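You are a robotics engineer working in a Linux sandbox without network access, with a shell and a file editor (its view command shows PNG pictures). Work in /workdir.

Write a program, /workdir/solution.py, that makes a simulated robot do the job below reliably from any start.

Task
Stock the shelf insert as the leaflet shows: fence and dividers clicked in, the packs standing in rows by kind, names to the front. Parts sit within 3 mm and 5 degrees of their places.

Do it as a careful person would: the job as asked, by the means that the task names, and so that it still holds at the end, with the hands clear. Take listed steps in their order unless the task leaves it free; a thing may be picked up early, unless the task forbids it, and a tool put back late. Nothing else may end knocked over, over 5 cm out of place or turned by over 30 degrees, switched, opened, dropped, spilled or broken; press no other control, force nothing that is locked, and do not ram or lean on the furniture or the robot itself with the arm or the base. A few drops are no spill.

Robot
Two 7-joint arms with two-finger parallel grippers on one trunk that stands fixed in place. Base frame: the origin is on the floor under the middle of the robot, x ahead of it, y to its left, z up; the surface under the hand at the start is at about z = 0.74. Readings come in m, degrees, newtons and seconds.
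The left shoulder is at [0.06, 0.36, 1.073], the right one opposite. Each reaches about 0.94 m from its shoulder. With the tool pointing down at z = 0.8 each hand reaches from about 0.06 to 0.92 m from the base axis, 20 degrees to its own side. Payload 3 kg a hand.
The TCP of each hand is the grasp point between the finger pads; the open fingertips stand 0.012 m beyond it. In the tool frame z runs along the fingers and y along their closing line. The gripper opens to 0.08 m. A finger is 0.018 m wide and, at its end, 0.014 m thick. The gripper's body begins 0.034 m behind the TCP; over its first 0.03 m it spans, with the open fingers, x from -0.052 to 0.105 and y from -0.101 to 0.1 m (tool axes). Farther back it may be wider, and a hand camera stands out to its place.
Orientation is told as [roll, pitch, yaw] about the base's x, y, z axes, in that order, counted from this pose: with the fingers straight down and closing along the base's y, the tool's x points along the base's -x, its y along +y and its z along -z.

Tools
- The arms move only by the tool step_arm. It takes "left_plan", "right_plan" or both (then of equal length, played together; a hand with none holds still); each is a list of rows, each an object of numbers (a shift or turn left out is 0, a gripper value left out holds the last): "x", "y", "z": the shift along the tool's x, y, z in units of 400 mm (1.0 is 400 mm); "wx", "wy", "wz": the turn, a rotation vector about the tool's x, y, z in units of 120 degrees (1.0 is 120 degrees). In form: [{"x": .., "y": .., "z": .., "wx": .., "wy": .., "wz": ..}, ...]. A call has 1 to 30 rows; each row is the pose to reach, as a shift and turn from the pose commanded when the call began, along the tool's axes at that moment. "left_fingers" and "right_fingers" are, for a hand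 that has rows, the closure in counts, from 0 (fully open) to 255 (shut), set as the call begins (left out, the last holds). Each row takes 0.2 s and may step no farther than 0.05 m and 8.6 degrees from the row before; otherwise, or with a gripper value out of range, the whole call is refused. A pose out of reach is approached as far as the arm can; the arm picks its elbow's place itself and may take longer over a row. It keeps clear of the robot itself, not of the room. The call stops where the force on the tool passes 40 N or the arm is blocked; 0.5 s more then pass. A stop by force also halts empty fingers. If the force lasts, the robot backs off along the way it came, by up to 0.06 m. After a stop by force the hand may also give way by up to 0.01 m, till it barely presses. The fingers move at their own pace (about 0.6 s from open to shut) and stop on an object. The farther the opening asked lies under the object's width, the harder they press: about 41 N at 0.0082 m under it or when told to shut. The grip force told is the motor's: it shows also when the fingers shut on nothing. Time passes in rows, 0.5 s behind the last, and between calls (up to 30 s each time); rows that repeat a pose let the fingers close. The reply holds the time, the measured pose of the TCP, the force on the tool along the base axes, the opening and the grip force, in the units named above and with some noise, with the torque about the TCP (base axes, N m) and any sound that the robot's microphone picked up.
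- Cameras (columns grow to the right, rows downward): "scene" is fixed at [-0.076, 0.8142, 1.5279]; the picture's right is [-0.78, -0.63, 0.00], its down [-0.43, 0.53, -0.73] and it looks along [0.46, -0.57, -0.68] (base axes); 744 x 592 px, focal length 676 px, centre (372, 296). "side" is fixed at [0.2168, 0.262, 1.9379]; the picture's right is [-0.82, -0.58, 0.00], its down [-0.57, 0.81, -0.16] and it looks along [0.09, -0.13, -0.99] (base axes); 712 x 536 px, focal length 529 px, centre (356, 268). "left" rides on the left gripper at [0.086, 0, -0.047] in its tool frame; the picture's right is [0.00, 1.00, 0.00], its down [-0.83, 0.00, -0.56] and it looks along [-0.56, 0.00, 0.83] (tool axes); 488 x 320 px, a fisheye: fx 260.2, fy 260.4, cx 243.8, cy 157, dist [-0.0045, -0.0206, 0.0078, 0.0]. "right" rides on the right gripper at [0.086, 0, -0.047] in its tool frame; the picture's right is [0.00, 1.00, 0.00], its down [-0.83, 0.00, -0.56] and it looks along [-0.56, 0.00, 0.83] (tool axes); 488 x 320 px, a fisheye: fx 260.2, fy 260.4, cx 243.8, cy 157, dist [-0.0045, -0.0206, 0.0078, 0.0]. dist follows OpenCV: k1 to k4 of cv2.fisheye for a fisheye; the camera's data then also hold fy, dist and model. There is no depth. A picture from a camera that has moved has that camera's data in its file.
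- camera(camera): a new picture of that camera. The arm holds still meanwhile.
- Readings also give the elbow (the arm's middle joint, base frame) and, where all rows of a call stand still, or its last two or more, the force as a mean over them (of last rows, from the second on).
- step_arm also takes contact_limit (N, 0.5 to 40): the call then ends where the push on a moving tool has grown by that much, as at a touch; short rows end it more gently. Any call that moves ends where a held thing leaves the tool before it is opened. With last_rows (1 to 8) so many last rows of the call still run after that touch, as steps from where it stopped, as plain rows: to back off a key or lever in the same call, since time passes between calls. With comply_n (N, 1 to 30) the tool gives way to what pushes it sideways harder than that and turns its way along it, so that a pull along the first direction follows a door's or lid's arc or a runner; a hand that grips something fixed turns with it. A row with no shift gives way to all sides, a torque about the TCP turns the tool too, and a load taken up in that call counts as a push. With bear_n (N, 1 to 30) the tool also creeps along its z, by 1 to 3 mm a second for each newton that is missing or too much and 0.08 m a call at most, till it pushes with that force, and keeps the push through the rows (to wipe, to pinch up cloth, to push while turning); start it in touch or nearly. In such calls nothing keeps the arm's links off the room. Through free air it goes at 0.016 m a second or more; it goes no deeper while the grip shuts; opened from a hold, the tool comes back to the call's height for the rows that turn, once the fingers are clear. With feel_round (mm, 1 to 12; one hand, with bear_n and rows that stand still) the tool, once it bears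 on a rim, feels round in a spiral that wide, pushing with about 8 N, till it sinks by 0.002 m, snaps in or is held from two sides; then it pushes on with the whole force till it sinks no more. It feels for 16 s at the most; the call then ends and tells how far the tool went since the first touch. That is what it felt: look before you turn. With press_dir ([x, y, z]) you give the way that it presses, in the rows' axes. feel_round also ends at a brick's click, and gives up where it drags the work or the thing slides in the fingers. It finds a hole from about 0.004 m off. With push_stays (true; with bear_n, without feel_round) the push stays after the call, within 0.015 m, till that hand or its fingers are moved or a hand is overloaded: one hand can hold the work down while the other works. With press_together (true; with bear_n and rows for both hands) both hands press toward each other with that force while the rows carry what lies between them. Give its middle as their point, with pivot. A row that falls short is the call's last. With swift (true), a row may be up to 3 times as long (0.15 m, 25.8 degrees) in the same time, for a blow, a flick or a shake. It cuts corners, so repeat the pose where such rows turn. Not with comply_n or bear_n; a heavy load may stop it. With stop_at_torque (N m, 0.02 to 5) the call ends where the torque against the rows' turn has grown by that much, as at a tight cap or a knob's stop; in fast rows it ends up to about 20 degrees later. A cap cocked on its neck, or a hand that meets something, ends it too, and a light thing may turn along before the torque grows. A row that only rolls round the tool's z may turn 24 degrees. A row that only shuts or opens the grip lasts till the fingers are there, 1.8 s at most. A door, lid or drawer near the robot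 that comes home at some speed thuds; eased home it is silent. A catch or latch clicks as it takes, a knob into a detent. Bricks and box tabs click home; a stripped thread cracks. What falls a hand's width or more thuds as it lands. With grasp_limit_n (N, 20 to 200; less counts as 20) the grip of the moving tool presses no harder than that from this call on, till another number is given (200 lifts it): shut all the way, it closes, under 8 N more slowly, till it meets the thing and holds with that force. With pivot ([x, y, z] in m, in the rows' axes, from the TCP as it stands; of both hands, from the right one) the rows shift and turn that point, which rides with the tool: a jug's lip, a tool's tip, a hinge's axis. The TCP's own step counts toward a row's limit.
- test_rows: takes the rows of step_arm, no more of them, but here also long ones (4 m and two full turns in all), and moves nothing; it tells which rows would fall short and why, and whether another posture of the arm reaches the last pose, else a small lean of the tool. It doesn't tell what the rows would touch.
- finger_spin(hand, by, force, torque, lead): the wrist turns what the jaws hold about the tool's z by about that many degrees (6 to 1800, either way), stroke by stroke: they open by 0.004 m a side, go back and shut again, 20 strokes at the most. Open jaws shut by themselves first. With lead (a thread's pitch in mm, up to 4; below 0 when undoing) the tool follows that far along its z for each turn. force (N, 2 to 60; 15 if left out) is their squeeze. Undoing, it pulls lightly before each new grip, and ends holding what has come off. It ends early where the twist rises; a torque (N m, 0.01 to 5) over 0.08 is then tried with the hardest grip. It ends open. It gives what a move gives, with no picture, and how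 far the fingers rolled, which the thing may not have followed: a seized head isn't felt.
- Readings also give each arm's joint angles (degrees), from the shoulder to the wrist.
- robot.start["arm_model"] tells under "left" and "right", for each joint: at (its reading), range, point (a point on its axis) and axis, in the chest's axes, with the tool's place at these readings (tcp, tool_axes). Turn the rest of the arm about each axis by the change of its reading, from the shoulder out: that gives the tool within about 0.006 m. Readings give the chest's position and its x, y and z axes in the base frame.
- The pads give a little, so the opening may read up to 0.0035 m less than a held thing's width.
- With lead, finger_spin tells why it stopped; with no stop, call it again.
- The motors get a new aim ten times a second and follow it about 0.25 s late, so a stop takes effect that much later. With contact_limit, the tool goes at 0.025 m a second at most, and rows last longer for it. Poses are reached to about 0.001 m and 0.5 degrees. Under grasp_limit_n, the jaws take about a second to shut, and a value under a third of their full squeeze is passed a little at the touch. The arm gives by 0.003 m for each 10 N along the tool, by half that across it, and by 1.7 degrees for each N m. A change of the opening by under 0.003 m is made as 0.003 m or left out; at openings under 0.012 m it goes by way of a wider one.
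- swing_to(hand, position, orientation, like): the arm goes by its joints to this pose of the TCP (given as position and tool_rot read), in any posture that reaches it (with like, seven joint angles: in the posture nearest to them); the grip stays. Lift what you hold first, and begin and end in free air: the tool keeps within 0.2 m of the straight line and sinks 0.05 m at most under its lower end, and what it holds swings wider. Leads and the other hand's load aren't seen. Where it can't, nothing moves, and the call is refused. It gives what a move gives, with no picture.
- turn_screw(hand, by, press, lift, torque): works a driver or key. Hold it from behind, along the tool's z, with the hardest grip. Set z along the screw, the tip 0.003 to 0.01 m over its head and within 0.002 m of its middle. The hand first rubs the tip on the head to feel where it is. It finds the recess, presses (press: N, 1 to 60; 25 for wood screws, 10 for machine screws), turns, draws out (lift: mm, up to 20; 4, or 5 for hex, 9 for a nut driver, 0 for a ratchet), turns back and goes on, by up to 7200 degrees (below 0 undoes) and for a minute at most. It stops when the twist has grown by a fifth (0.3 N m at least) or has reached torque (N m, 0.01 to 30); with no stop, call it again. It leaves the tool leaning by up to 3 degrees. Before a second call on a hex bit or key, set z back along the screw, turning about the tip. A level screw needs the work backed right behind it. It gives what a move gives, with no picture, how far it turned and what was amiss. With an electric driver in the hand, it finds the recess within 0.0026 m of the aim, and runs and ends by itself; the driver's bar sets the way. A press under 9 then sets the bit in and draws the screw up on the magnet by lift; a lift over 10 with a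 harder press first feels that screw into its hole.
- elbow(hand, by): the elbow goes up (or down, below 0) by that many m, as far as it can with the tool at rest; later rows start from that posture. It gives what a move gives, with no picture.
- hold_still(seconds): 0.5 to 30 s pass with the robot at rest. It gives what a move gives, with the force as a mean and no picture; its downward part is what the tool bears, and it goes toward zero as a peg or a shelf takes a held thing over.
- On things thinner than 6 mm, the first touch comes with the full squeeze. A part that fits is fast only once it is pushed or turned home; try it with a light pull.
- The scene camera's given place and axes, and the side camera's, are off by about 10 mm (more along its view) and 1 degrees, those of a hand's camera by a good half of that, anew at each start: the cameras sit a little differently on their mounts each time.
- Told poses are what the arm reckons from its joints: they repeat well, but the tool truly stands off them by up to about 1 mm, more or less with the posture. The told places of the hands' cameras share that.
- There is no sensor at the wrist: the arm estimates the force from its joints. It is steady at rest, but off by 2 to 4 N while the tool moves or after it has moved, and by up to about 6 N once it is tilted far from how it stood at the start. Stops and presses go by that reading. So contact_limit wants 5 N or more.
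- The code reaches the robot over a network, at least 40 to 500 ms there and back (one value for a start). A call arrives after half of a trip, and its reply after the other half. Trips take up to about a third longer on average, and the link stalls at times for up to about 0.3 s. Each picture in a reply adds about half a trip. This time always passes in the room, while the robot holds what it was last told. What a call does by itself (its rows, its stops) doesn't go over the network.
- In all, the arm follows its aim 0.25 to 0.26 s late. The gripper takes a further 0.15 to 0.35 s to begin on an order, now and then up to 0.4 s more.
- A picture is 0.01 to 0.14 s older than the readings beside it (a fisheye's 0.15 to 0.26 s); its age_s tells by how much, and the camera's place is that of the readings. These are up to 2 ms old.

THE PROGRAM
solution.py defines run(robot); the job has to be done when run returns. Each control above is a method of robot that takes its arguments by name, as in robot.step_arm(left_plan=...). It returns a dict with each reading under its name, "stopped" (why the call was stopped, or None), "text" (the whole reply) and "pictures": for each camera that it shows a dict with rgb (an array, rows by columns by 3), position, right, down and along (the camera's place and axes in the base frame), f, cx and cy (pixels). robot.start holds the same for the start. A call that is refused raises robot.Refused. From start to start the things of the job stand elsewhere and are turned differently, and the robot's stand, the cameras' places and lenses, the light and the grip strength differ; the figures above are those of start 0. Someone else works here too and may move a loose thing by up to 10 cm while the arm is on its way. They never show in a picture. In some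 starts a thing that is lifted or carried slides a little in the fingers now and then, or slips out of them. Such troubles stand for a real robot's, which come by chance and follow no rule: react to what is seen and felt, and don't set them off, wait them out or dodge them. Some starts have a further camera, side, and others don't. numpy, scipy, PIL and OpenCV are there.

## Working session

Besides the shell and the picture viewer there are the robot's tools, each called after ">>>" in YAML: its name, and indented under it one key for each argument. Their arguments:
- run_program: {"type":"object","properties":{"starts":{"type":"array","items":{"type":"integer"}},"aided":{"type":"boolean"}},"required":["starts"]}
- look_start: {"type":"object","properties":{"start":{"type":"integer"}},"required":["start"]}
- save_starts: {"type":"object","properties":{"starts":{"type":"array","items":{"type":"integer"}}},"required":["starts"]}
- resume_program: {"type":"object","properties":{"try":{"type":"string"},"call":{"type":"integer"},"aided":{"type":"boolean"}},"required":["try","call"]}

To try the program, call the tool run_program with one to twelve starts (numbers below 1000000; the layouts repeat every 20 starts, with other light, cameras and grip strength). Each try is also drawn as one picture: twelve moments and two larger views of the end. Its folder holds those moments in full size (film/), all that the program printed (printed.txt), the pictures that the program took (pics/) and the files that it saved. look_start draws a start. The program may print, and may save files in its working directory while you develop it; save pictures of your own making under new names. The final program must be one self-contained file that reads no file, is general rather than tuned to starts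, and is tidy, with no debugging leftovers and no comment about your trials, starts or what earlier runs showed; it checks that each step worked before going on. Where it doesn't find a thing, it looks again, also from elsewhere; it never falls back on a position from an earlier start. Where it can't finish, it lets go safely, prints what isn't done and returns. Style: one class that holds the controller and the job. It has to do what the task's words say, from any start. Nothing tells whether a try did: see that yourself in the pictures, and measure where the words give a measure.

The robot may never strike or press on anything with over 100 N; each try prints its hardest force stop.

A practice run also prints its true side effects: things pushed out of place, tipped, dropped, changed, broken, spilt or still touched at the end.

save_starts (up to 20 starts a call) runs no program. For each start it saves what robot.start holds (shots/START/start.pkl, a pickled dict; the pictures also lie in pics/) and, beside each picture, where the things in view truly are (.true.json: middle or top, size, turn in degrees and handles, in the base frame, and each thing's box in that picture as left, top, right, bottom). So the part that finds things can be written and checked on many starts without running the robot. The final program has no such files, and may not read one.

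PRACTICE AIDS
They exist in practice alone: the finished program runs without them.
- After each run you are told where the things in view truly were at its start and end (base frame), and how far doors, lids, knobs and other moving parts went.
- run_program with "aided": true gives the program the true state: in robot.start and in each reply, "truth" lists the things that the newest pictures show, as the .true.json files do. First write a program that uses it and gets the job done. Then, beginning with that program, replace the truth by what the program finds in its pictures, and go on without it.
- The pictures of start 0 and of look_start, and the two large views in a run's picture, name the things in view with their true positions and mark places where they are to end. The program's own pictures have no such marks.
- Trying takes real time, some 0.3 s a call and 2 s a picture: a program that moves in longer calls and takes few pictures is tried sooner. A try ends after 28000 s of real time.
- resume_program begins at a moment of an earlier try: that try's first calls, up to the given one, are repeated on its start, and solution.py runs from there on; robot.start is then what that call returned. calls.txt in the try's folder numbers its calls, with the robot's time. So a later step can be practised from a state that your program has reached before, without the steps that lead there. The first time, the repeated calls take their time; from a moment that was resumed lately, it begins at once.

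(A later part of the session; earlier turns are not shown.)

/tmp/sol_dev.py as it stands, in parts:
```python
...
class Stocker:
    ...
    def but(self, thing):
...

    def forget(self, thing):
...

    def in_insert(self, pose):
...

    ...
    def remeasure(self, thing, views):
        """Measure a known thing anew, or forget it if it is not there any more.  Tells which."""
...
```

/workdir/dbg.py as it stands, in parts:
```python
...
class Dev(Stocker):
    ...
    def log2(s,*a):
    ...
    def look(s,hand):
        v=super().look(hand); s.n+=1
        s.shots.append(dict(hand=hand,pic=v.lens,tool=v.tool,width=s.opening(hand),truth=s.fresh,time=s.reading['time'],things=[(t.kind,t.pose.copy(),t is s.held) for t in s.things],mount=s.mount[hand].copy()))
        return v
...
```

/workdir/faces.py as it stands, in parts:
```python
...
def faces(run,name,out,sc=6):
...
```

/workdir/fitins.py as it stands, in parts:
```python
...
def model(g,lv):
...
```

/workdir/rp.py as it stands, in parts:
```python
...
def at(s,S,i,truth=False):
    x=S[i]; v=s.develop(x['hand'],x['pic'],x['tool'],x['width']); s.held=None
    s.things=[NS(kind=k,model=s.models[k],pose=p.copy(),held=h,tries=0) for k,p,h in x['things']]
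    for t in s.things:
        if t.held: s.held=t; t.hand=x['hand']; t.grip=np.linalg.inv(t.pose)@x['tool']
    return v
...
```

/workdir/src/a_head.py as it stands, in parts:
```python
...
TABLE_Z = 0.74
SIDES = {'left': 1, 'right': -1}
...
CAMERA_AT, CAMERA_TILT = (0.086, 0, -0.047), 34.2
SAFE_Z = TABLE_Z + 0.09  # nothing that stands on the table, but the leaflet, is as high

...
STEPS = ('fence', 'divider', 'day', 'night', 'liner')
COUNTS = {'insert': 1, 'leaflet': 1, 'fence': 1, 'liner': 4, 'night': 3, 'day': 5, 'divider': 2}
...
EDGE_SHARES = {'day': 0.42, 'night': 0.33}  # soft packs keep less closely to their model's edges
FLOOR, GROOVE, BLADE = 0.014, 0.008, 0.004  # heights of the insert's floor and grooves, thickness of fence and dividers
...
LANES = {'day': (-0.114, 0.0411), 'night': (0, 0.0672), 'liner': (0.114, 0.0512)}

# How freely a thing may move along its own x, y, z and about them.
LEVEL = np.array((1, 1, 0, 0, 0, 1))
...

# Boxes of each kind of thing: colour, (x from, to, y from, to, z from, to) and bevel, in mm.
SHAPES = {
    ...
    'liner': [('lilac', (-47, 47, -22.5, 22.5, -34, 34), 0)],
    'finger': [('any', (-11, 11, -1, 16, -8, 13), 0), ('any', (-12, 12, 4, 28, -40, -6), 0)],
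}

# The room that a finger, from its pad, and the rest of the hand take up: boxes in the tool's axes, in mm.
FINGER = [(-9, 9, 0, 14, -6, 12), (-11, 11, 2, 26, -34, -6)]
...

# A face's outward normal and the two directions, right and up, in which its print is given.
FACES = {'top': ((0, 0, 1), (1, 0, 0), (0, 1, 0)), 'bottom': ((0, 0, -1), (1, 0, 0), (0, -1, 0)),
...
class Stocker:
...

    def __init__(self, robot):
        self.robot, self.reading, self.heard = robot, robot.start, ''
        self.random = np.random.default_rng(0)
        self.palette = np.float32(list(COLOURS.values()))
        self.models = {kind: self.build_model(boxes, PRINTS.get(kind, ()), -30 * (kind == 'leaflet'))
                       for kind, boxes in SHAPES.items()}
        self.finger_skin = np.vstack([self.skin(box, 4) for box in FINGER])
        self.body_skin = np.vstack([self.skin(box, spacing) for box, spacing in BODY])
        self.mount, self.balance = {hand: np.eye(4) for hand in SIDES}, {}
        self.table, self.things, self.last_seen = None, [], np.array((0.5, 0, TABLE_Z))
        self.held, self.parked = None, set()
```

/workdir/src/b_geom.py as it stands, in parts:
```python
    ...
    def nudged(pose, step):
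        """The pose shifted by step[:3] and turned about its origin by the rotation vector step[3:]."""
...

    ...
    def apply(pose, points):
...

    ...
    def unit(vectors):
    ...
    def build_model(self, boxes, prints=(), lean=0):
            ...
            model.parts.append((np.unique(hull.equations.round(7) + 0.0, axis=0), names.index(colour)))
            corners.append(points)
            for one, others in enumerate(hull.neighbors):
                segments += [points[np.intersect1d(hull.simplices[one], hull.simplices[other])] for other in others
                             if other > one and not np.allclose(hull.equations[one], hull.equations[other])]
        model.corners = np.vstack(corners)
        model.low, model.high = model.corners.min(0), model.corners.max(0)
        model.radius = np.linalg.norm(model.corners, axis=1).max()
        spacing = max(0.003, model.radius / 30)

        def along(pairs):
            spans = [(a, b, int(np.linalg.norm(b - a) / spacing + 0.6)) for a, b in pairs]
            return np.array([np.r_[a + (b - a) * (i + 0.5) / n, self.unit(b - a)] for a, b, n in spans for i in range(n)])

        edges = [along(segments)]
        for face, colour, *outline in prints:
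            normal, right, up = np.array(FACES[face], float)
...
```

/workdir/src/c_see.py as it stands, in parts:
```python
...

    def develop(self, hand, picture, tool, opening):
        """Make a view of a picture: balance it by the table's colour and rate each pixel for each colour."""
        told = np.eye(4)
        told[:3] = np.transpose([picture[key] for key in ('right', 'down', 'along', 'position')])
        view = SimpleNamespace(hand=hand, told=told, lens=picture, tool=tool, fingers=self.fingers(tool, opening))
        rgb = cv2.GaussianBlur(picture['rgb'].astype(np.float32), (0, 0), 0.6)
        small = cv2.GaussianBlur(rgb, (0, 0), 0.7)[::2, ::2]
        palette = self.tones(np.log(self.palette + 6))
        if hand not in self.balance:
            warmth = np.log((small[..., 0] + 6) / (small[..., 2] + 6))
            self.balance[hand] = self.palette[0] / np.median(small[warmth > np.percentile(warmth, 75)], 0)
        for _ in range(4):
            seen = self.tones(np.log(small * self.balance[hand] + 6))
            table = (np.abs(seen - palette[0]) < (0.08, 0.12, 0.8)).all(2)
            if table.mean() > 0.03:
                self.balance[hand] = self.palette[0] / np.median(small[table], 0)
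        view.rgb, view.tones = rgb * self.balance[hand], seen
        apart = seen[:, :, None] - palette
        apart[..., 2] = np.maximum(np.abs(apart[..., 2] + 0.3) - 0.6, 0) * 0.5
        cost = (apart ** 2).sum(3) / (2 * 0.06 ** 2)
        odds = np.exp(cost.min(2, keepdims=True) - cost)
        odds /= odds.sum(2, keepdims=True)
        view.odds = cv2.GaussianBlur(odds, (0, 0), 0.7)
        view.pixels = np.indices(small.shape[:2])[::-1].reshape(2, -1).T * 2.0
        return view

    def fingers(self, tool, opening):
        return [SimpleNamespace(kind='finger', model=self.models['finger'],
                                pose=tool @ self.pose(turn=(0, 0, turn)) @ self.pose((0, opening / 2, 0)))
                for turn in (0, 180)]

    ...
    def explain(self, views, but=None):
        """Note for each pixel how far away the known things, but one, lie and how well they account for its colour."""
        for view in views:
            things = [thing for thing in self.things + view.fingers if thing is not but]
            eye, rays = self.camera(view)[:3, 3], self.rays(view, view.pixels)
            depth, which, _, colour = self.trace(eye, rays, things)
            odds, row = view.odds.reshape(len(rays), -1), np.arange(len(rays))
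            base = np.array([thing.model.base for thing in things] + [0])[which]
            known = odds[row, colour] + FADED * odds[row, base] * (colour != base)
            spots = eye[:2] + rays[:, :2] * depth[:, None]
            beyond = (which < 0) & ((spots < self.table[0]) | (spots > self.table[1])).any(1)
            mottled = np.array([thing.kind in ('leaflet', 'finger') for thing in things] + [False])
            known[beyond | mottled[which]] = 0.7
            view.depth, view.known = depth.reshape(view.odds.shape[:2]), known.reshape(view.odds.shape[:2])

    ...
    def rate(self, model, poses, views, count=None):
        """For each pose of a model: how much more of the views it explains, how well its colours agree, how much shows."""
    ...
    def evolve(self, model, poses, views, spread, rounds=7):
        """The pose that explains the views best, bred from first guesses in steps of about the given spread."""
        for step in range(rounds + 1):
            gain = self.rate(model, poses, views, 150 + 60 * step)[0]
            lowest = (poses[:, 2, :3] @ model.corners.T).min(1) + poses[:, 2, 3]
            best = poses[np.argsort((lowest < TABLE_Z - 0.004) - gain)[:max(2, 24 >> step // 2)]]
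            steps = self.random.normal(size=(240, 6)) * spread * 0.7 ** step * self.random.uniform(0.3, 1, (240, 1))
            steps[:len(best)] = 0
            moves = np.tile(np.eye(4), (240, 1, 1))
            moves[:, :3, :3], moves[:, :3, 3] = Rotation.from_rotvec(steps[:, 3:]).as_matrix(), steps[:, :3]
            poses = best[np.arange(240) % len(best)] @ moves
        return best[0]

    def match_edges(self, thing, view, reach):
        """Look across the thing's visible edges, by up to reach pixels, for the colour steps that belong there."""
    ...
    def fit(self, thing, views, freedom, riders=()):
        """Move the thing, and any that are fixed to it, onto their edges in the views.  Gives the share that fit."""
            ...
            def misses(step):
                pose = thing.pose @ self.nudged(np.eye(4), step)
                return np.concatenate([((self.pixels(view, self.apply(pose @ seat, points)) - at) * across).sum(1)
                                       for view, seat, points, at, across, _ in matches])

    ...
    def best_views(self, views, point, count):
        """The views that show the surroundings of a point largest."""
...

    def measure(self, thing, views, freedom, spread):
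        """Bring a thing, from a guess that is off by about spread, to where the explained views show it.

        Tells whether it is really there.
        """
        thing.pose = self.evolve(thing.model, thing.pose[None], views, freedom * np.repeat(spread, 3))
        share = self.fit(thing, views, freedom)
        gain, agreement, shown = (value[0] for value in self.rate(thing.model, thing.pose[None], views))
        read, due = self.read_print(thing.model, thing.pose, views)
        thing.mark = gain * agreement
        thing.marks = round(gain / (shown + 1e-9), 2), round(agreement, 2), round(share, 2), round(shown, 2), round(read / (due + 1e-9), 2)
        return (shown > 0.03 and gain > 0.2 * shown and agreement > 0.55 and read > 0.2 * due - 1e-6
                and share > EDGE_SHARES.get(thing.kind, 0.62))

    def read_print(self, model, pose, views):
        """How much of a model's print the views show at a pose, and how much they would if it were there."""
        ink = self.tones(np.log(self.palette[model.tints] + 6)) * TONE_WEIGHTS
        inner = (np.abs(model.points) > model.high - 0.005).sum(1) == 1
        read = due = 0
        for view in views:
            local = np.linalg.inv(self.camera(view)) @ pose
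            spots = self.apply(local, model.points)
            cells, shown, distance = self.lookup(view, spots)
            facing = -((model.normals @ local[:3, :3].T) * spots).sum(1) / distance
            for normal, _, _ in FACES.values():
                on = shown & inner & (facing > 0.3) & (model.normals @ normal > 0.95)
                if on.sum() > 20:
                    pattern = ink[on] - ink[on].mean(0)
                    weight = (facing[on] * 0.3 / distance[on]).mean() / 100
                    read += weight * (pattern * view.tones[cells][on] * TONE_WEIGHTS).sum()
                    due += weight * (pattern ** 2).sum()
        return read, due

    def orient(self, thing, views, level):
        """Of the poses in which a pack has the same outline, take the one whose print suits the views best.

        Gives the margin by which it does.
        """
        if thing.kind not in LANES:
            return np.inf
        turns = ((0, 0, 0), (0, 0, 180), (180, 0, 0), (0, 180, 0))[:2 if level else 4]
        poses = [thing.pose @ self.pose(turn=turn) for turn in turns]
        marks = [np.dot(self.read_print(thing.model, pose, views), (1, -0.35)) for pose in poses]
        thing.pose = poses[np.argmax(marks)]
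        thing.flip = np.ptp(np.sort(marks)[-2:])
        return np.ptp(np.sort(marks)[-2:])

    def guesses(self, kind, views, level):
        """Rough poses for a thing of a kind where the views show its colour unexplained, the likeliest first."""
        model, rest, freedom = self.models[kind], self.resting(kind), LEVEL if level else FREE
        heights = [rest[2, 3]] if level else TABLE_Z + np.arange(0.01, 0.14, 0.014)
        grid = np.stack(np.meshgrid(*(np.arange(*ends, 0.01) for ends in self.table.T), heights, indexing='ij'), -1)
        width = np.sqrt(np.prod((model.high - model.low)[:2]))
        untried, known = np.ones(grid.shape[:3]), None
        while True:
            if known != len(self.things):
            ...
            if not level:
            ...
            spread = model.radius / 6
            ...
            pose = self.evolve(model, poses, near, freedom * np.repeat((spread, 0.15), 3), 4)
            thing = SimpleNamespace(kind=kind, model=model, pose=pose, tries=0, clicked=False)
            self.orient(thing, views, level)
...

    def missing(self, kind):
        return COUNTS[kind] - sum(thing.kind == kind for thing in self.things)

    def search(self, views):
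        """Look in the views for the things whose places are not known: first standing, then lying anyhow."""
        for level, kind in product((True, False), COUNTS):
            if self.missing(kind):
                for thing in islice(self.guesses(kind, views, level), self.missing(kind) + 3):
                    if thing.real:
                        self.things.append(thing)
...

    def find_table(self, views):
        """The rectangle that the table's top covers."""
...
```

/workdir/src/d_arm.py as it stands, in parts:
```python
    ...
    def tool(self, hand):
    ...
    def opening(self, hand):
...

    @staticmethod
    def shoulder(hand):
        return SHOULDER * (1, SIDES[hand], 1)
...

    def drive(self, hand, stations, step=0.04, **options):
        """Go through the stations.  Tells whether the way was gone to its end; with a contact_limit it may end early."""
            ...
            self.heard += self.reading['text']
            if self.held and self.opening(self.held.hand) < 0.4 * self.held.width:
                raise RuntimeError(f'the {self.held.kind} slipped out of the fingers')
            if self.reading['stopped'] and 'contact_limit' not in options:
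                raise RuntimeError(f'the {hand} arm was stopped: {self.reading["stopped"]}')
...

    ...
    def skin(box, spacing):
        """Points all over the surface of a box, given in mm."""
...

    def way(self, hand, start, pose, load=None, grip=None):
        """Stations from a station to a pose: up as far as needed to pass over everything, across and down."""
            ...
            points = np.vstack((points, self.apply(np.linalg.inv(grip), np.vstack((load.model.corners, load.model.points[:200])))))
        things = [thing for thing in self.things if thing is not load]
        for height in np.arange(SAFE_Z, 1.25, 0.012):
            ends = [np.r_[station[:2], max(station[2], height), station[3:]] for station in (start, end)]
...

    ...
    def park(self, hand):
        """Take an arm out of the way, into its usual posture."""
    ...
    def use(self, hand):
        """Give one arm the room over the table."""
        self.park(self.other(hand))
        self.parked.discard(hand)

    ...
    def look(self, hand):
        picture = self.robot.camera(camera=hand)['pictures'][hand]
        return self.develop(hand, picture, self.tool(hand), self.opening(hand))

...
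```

View /workdir/v/m.png

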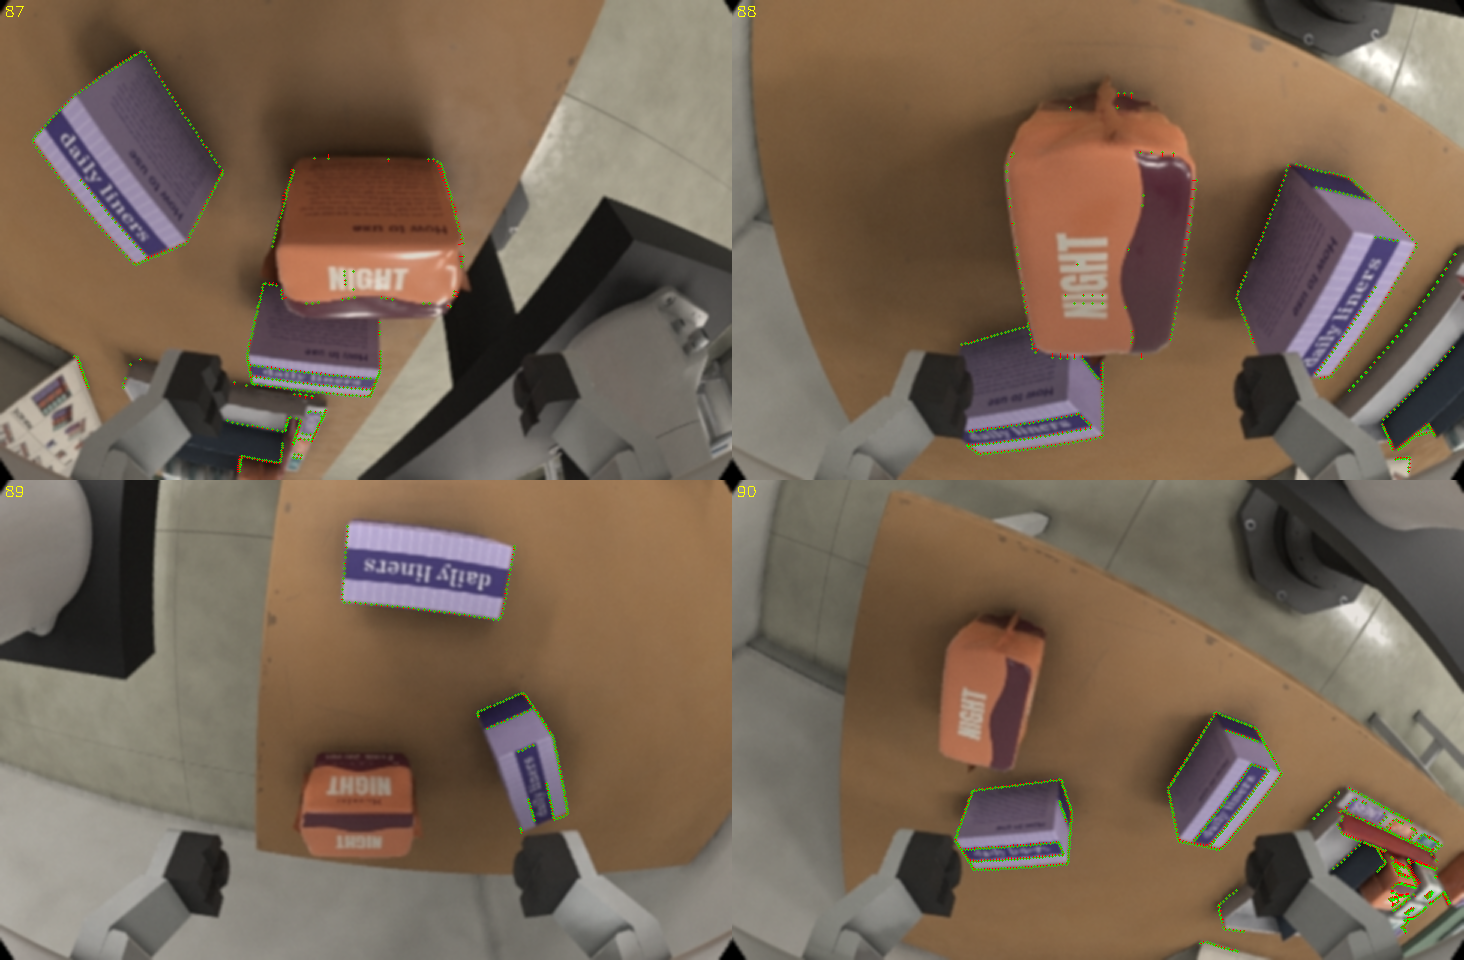

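```bash
cd /workdir && cp -r src src_v1 && python - <<'E'
def sub(p,a,b,n=1):
    s=open(p).read(); assert s.count(a)>=1,(p,a); open(p,'w').write(s.replace(a,b))
def cut(p,a,b,new):
    s=open(p).read(); i=s.index(a); j=s.index(b,i) if b else len(s); open(p,'w').write(s[:i]+new+s[j:])
A,B,C,D='src/a_head.py','src/b_geom.py','src/c_see.py','src/d_arm.py'
sub(A,"SAFE_Z = TABLE_Z + 0.09  # nothing that stands on the table, but the leaflet, is as high",
      "SAFE_Z = TABLE_Z + 0.105  # nothing that stands on the table or in the insert, but the leaflet, is as high")
cut(A,"# How freely a thing","# Boxes of each kind","""# How freely a thing may move along x, y, z and about them.
FREE, LEVEL, STEADY = np.ones(6), np.array((1, 1, 0, 0, 0, 1)), np.array((0.05, 0.05, 0, 0, 0, 0.008))

# The room that a finger, from its pad, and the rest of the hand take up: boxes in the tool's axes, in mm.
FINGER = [(-9, 9, 0, 14, -6, 12), (-11, 11, 2, 26, -34, -6)]
BODY = [(-52, 105, -101, 101, -110, -34), (-65, 65, -65, 65, -300, -110)]

""")
s=open(A).read(); i=s.rindex("# The room that a finger"); j=s.index("# A face's outward"); open(A,'w').write(s[:i]+s[j:])
sub(A,"""-40, -6), 0)],
}""","""-40, -6), 0)],
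    'hand': [('any', box, 0) for box in BODY],
}""")
sub(A,"[self.skin(box, spacing) for box, spacing in BODY]","[self.skin(box, spacing) for box, spacing in zip(BODY, (9, 16))]")
sub(A,'job."""\n\n\n    def __init__','job."""\n\n    def __init__')
sub(A,"self.held, self.parked = None, set()\n","self.held, self.parked, self.searched = None, set(), True\n\n")
sub(B,"""        spacing = max(0.003""","""        hull = ConvexHull(model.corners)
        sides, side = np.unique(hull.equations[:, :3].round(5) + 0.0, axis=0, return_inverse=True)
        spans = np.diff(model.corners[hull.simplices], axis=1)
        areas = np.bincount(side.ravel(), np.linalg.norm(np.cross(spans[:, 0], spans[:, 1]), axis=1))
        model.soles = self.unit(sides[areas > 0.22 * areas.max()])  # outward normals of the sides that it can rest on
        spacing = max(0.003""")

sub(C,"""tool=tool, fingers=self.fingers(tool, opening))""","""hands=hands)""")
sub(C,"def develop(self, hand, picture, tool, opening):","def develop(self, hand, picture, hands):")
cut(C,"    def fingers(self, tool","    @staticmethod\n    def inside",'''    def hand_parts(self, tool, opening):
        """A hand's body and fingers as things that hide others or stand in the way."""
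        fingers = [('finger', tool @ self.pose(turn=(0, 0, turn)) @ self.pose((0, opening / 2, 0))) for turn in (0, 180)]
        return [SimpleNamespace(kind=kind, model=self.models[kind], pose=pose) for kind, pose in [('hand', tool), *fingers]]

''')
sub(C,"view.fingers","view.hands")
sub(C,"('leaflet', 'finger')","('leaflet', 'finger', 'hand')")
sub(C,"""            moves = np.tile(np.eye(4), (240, 1, 1))
            moves[:, :3, :3], moves[:, :3, 3] = Rotation.from_rotvec(steps[:, 3:]).as_matrix(), steps[:, :3]
            poses = best[np.arange(240) % len(best)] @ moves
""","""            poses = best[np.arange(240) % len(best)]
            poses[:, :3, :3] = Rotation.from_rotvec(steps[:, 3:]).as_matrix() @ poses[:, :3, :3]
            poses[:, :3, 3] += steps[:, :3]
""")
sub(C,"thing.pose @ self.nudged(np.eye(4), step)","self.nudged(thing.pose, step)")
cut(C,"    def measure(self, thing","    def read_print",'''    def settled(self, thing):
        """The pose in which a thing would rest flat on the table or in the insert, if it is close to such a one."""
        soles = thing.model.soles @ thing.pose[:3, :3].T
        sole = soles[soles[:, 2].argmin()]
        if thing.kind not in STEPS or sole[2] > -0.97:
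            return None if thing.kind in STEPS else thing.pose
        pose = self.nudged(thing.pose, (0, 0, 0, *Rotation.align_vectors([(0, 0, -1)], [sole])[0].as_rotvec()))
        floors = [0] if not self.in_insert(pose) else [FLOOR] if thing.kind in LANES else [GROOVE, FLOOR]
        gap = min((self.apply(pose, thing.model.corners)[:, 2].min() - TABLE_Z - floor for floor in floors), key=abs)
        return self.nudged(pose, (0, 0, -gap, 0, 0, 0)) if abs(gap) < 0.012 else None

    def trial(self, thing, views, pose, freedom, spread, doubt):
        """Fit a thing from one guess, which is off by about spread, and judge how well the views bear that out."""
        if spread:
            pose = self.evolve(thing.model, pose[None], views, freedom * np.repeat((spread, spread * 10), 3))
        thing.pose = pose
        share = self.fit(thing, views, freedom)
        gain, agreement, shown = (value[0] for value in self.rate(thing.model, thing.pose[None], views))
        read, due = self.read_print(thing.model, thing.pose, views)
        seen = shown > 0.03 and gain > 0.15 * shown and agreement > 0.5
        sure = seen and agreement > 0.55 and read > 0.2 * due - 1e-6 and share > EDGE_SHARES.get(thing.kind, 0.62)
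        return SimpleNamespace(pose=thing.pose, gain=gain, shown=shown, mark=share - doubt, seen=seen, sure=sure,
                               marks=(round(gain / (shown + 1e-9), 2), round(agreement, 2), round(share, 2), round(shown, 2), round(read / (due + 1e-9), 2), doubt))

    def measure(self, thing, views):
        """Bring a thing from about the right pose to where the explained views show it, at rest if that suits them.

        Gives the best trial, which tells whether the thing is seen there, and whether that is sure.
        """
        start, rest, trials = thing.pose, self.settled(thing), []
        if rest is not None:
            trials += [self.trial(thing, views, rest, LEVEL, *guess) for guess in ((0, 0), (0.005, 0.03))]
            if not any(trial.sure for trial in trials):
                trials.append(self.trial(thing, views, rest, LEVEL, 0.016, 0.06))
        if thing.kind in STEPS and not any(trial.sure and trial.gain > 0.4 * trial.shown for trial in trials):
            trials += [self.trial(thing, views, start, FREE, *guess) for guess in ((0, 0.3), (0.006, 0.33))]
            if (rest := self.settled(thing)) is not None:
                trials.append(self.trial(thing, views, rest, LEVEL, 0.002, 0.06))
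        shown = max(trial.shown for trial in trials) + 1e-9
        best = max(trials, key=lambda trial: trial.mark + trial.gain / shown)
        thing.pose, thing.marks = best.pose, best.marks
        return best

''')
cut(C,'''        poses = [thing.pose @ self.pose(turn=turn) for turn in turns]''',"    def guesses",'''        poses = [thing.pose @ self.pose(turn=turn) for turn in turns]
        marks = [np.dot(self.read_print(thing.model, pose, views), (1, -0.35)) for pose in poses]
        marks[0] += thing.margin
        thing.pose = poses[np.argmax(marks)]
        return np.ptp(np.sort(marks)[-2:])

    def new_thing(self, kind, pose):
        """A thing on the map; its margin tells how sure it is which way it faces."""
        return SimpleNamespace(kind=kind, model=self.models[kind], pose=pose, margin=0, clicked=False)

''')
cut(C,"            thing = SimpleNamespace(kind=kind, model=model, pose=pose, tries","    def missing",'''            thing = self.new_thing(kind, pose)
            self.orient(thing, views, level)
            thing.trial = self.measure(thing, near)
            self.orient(thing, views, level)
            self.log2(kind, level, thing.trial.sure, thing.pose[:3, 3].round(3), thing.marks, evidence[cell].round(2))
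            yield thing

''')
cut(C,"    def search(self","    def find_table",'''    def search(self, views, last=False):
        """Look in the views for the things whose places are not known: first standing, then lying anyhow.

        If there are no more views to be had, take the best guesses even if they are not sure.
        """
        doubtful = []
        for level, kind in product((True, False), COUNTS):
            if self.missing(kind):
                for thing in islice(self.guesses(kind, views, level), self.missing(kind) + 4):
                    (self.things if thing.trial.sure else doubtful).append(thing)
                    if not self.missing(kind):
                        break
        for thing in sorted(doubtful, key=lambda thing: -thing.trial.gain) if last else ():
            if self.missing(thing.kind):
                self.things.append(thing)
                self.remeasure(thing, self.best_views(views, thing.pose[:3, 3], 6))

''')
sub(C,"""        for level, kind in product((True, False), COUNTS):
            if self.missing(kind):
                for thing in islice(self.guesses(kind, views, level), self.missing(kind) + 4):
                    (self.things if thing.trial.sure else doubtful).append(thing)""","""        for level, kind in product((True, False), COUNTS):
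            if self.missing(kind):
                for thing in islice(self.guesses(kind, views, level), self.missing(kind) + 4):
                    (self.things if thing.trial.sure else doubtful).append(thing)""")

sub(D,"""            if self.held and self.opening(self.held.hand) < 0.4 * self.held.width:
                raise RuntimeError(f'the {self.held.kind} slipped out of the fingers')
""","""            self.check_grip()
""")
sub(D,"    def drive(self, hand",'''    def check_grip(self):
        """Raise if what was held has left the fingers."""
        thing = self.held
        if thing and (self.opening(thing.hand) < max(thing.width - 0.008, thing.width / 2)
                      or 'left the tool' in str(self.reading['stopped'])):
            self.held = None
            self.forget(thing)
            raise RuntimeError(f'the {thing.kind} slipped out of the fingers')

    def drive(self, hand''')
sub(D,"""        things = [thing for thing in self.things if thing is not load]
        for height in np.arange(SAFE_Z, 1.25, 0.012):""","""        things = self.obstacles(hand, load)
        for height in np.arange(SAFE_Z, 1.25, 0.012):""")
sub(D,"    def way(self, hand",'''    def obstacles(self, hand, load=None):
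        other = self.other(hand)
        return self.but(load) + self.hand_parts(self.tool(other), self.opening(other))

    def way(self, hand''')
sub(D,'''        """Give one arm the room over the table."""
        self.park(self.other(hand))
''','''        """Give one arm the room over the table, unless the other holds something out to it."""
        if not (self.held and self.held.hand != hand):
            self.park(self.other(hand))
''')
sub(D,"return self.develop(hand, picture, self.tool(hand), self.opening(hand))","return self.develop(hand, picture, [part for side in SIDES for part in self.hand_parts(self.tool(side), self.opening(side))])")
E
sed -i 's/v=s.develop(x\[.hand.\],x\[.pic.\],x\[.tool.\],x\[.width.\])/v=s.develop(x["hand"],x["pic"],s.hand_parts(x["tool"],x["width"])+(s.hand_parts(*x["other"]) if "other" in x else []))/; s/s.develop(h,x\[0\]\[.pic.\],x\[0\]\[.tool.\],.08)/s.develop(h,x[0]["pic"],[])/; s/held=h,tries=0/held=h,margin=0,clicked=False/' rp.py
sed -i "s/tool=v.tool,width=s.opening(hand)/tool=s.tool(hand),other=(s.tool(s.other(hand)),s.opening(s.other(hand))),width=s.opening(hand)/" dbg.py; grep -n "view.tool\|\.real\|\.mark\b" src/*.py | cut -c1-120
```

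```text
src/c_see.py:237:        best = max(trials, key=lambda trial: trial.mark + trial.gain / shown)
src/f_job.py:60:            thing.pose = view.tool @ np.linalg.inv(thing.grip)
src/f_job.py:62:                thing.grip = np.linalg.inv(thing.pose) @ view.tool
src/f_job.py:64:        thing.pose = view.tool @ np.linalg.inv(thing.grip)
src/f_job.py:140:        insert = max(islice(self.guesses('insert', views, True), 3), key=lambda guess: guess.mark)
```

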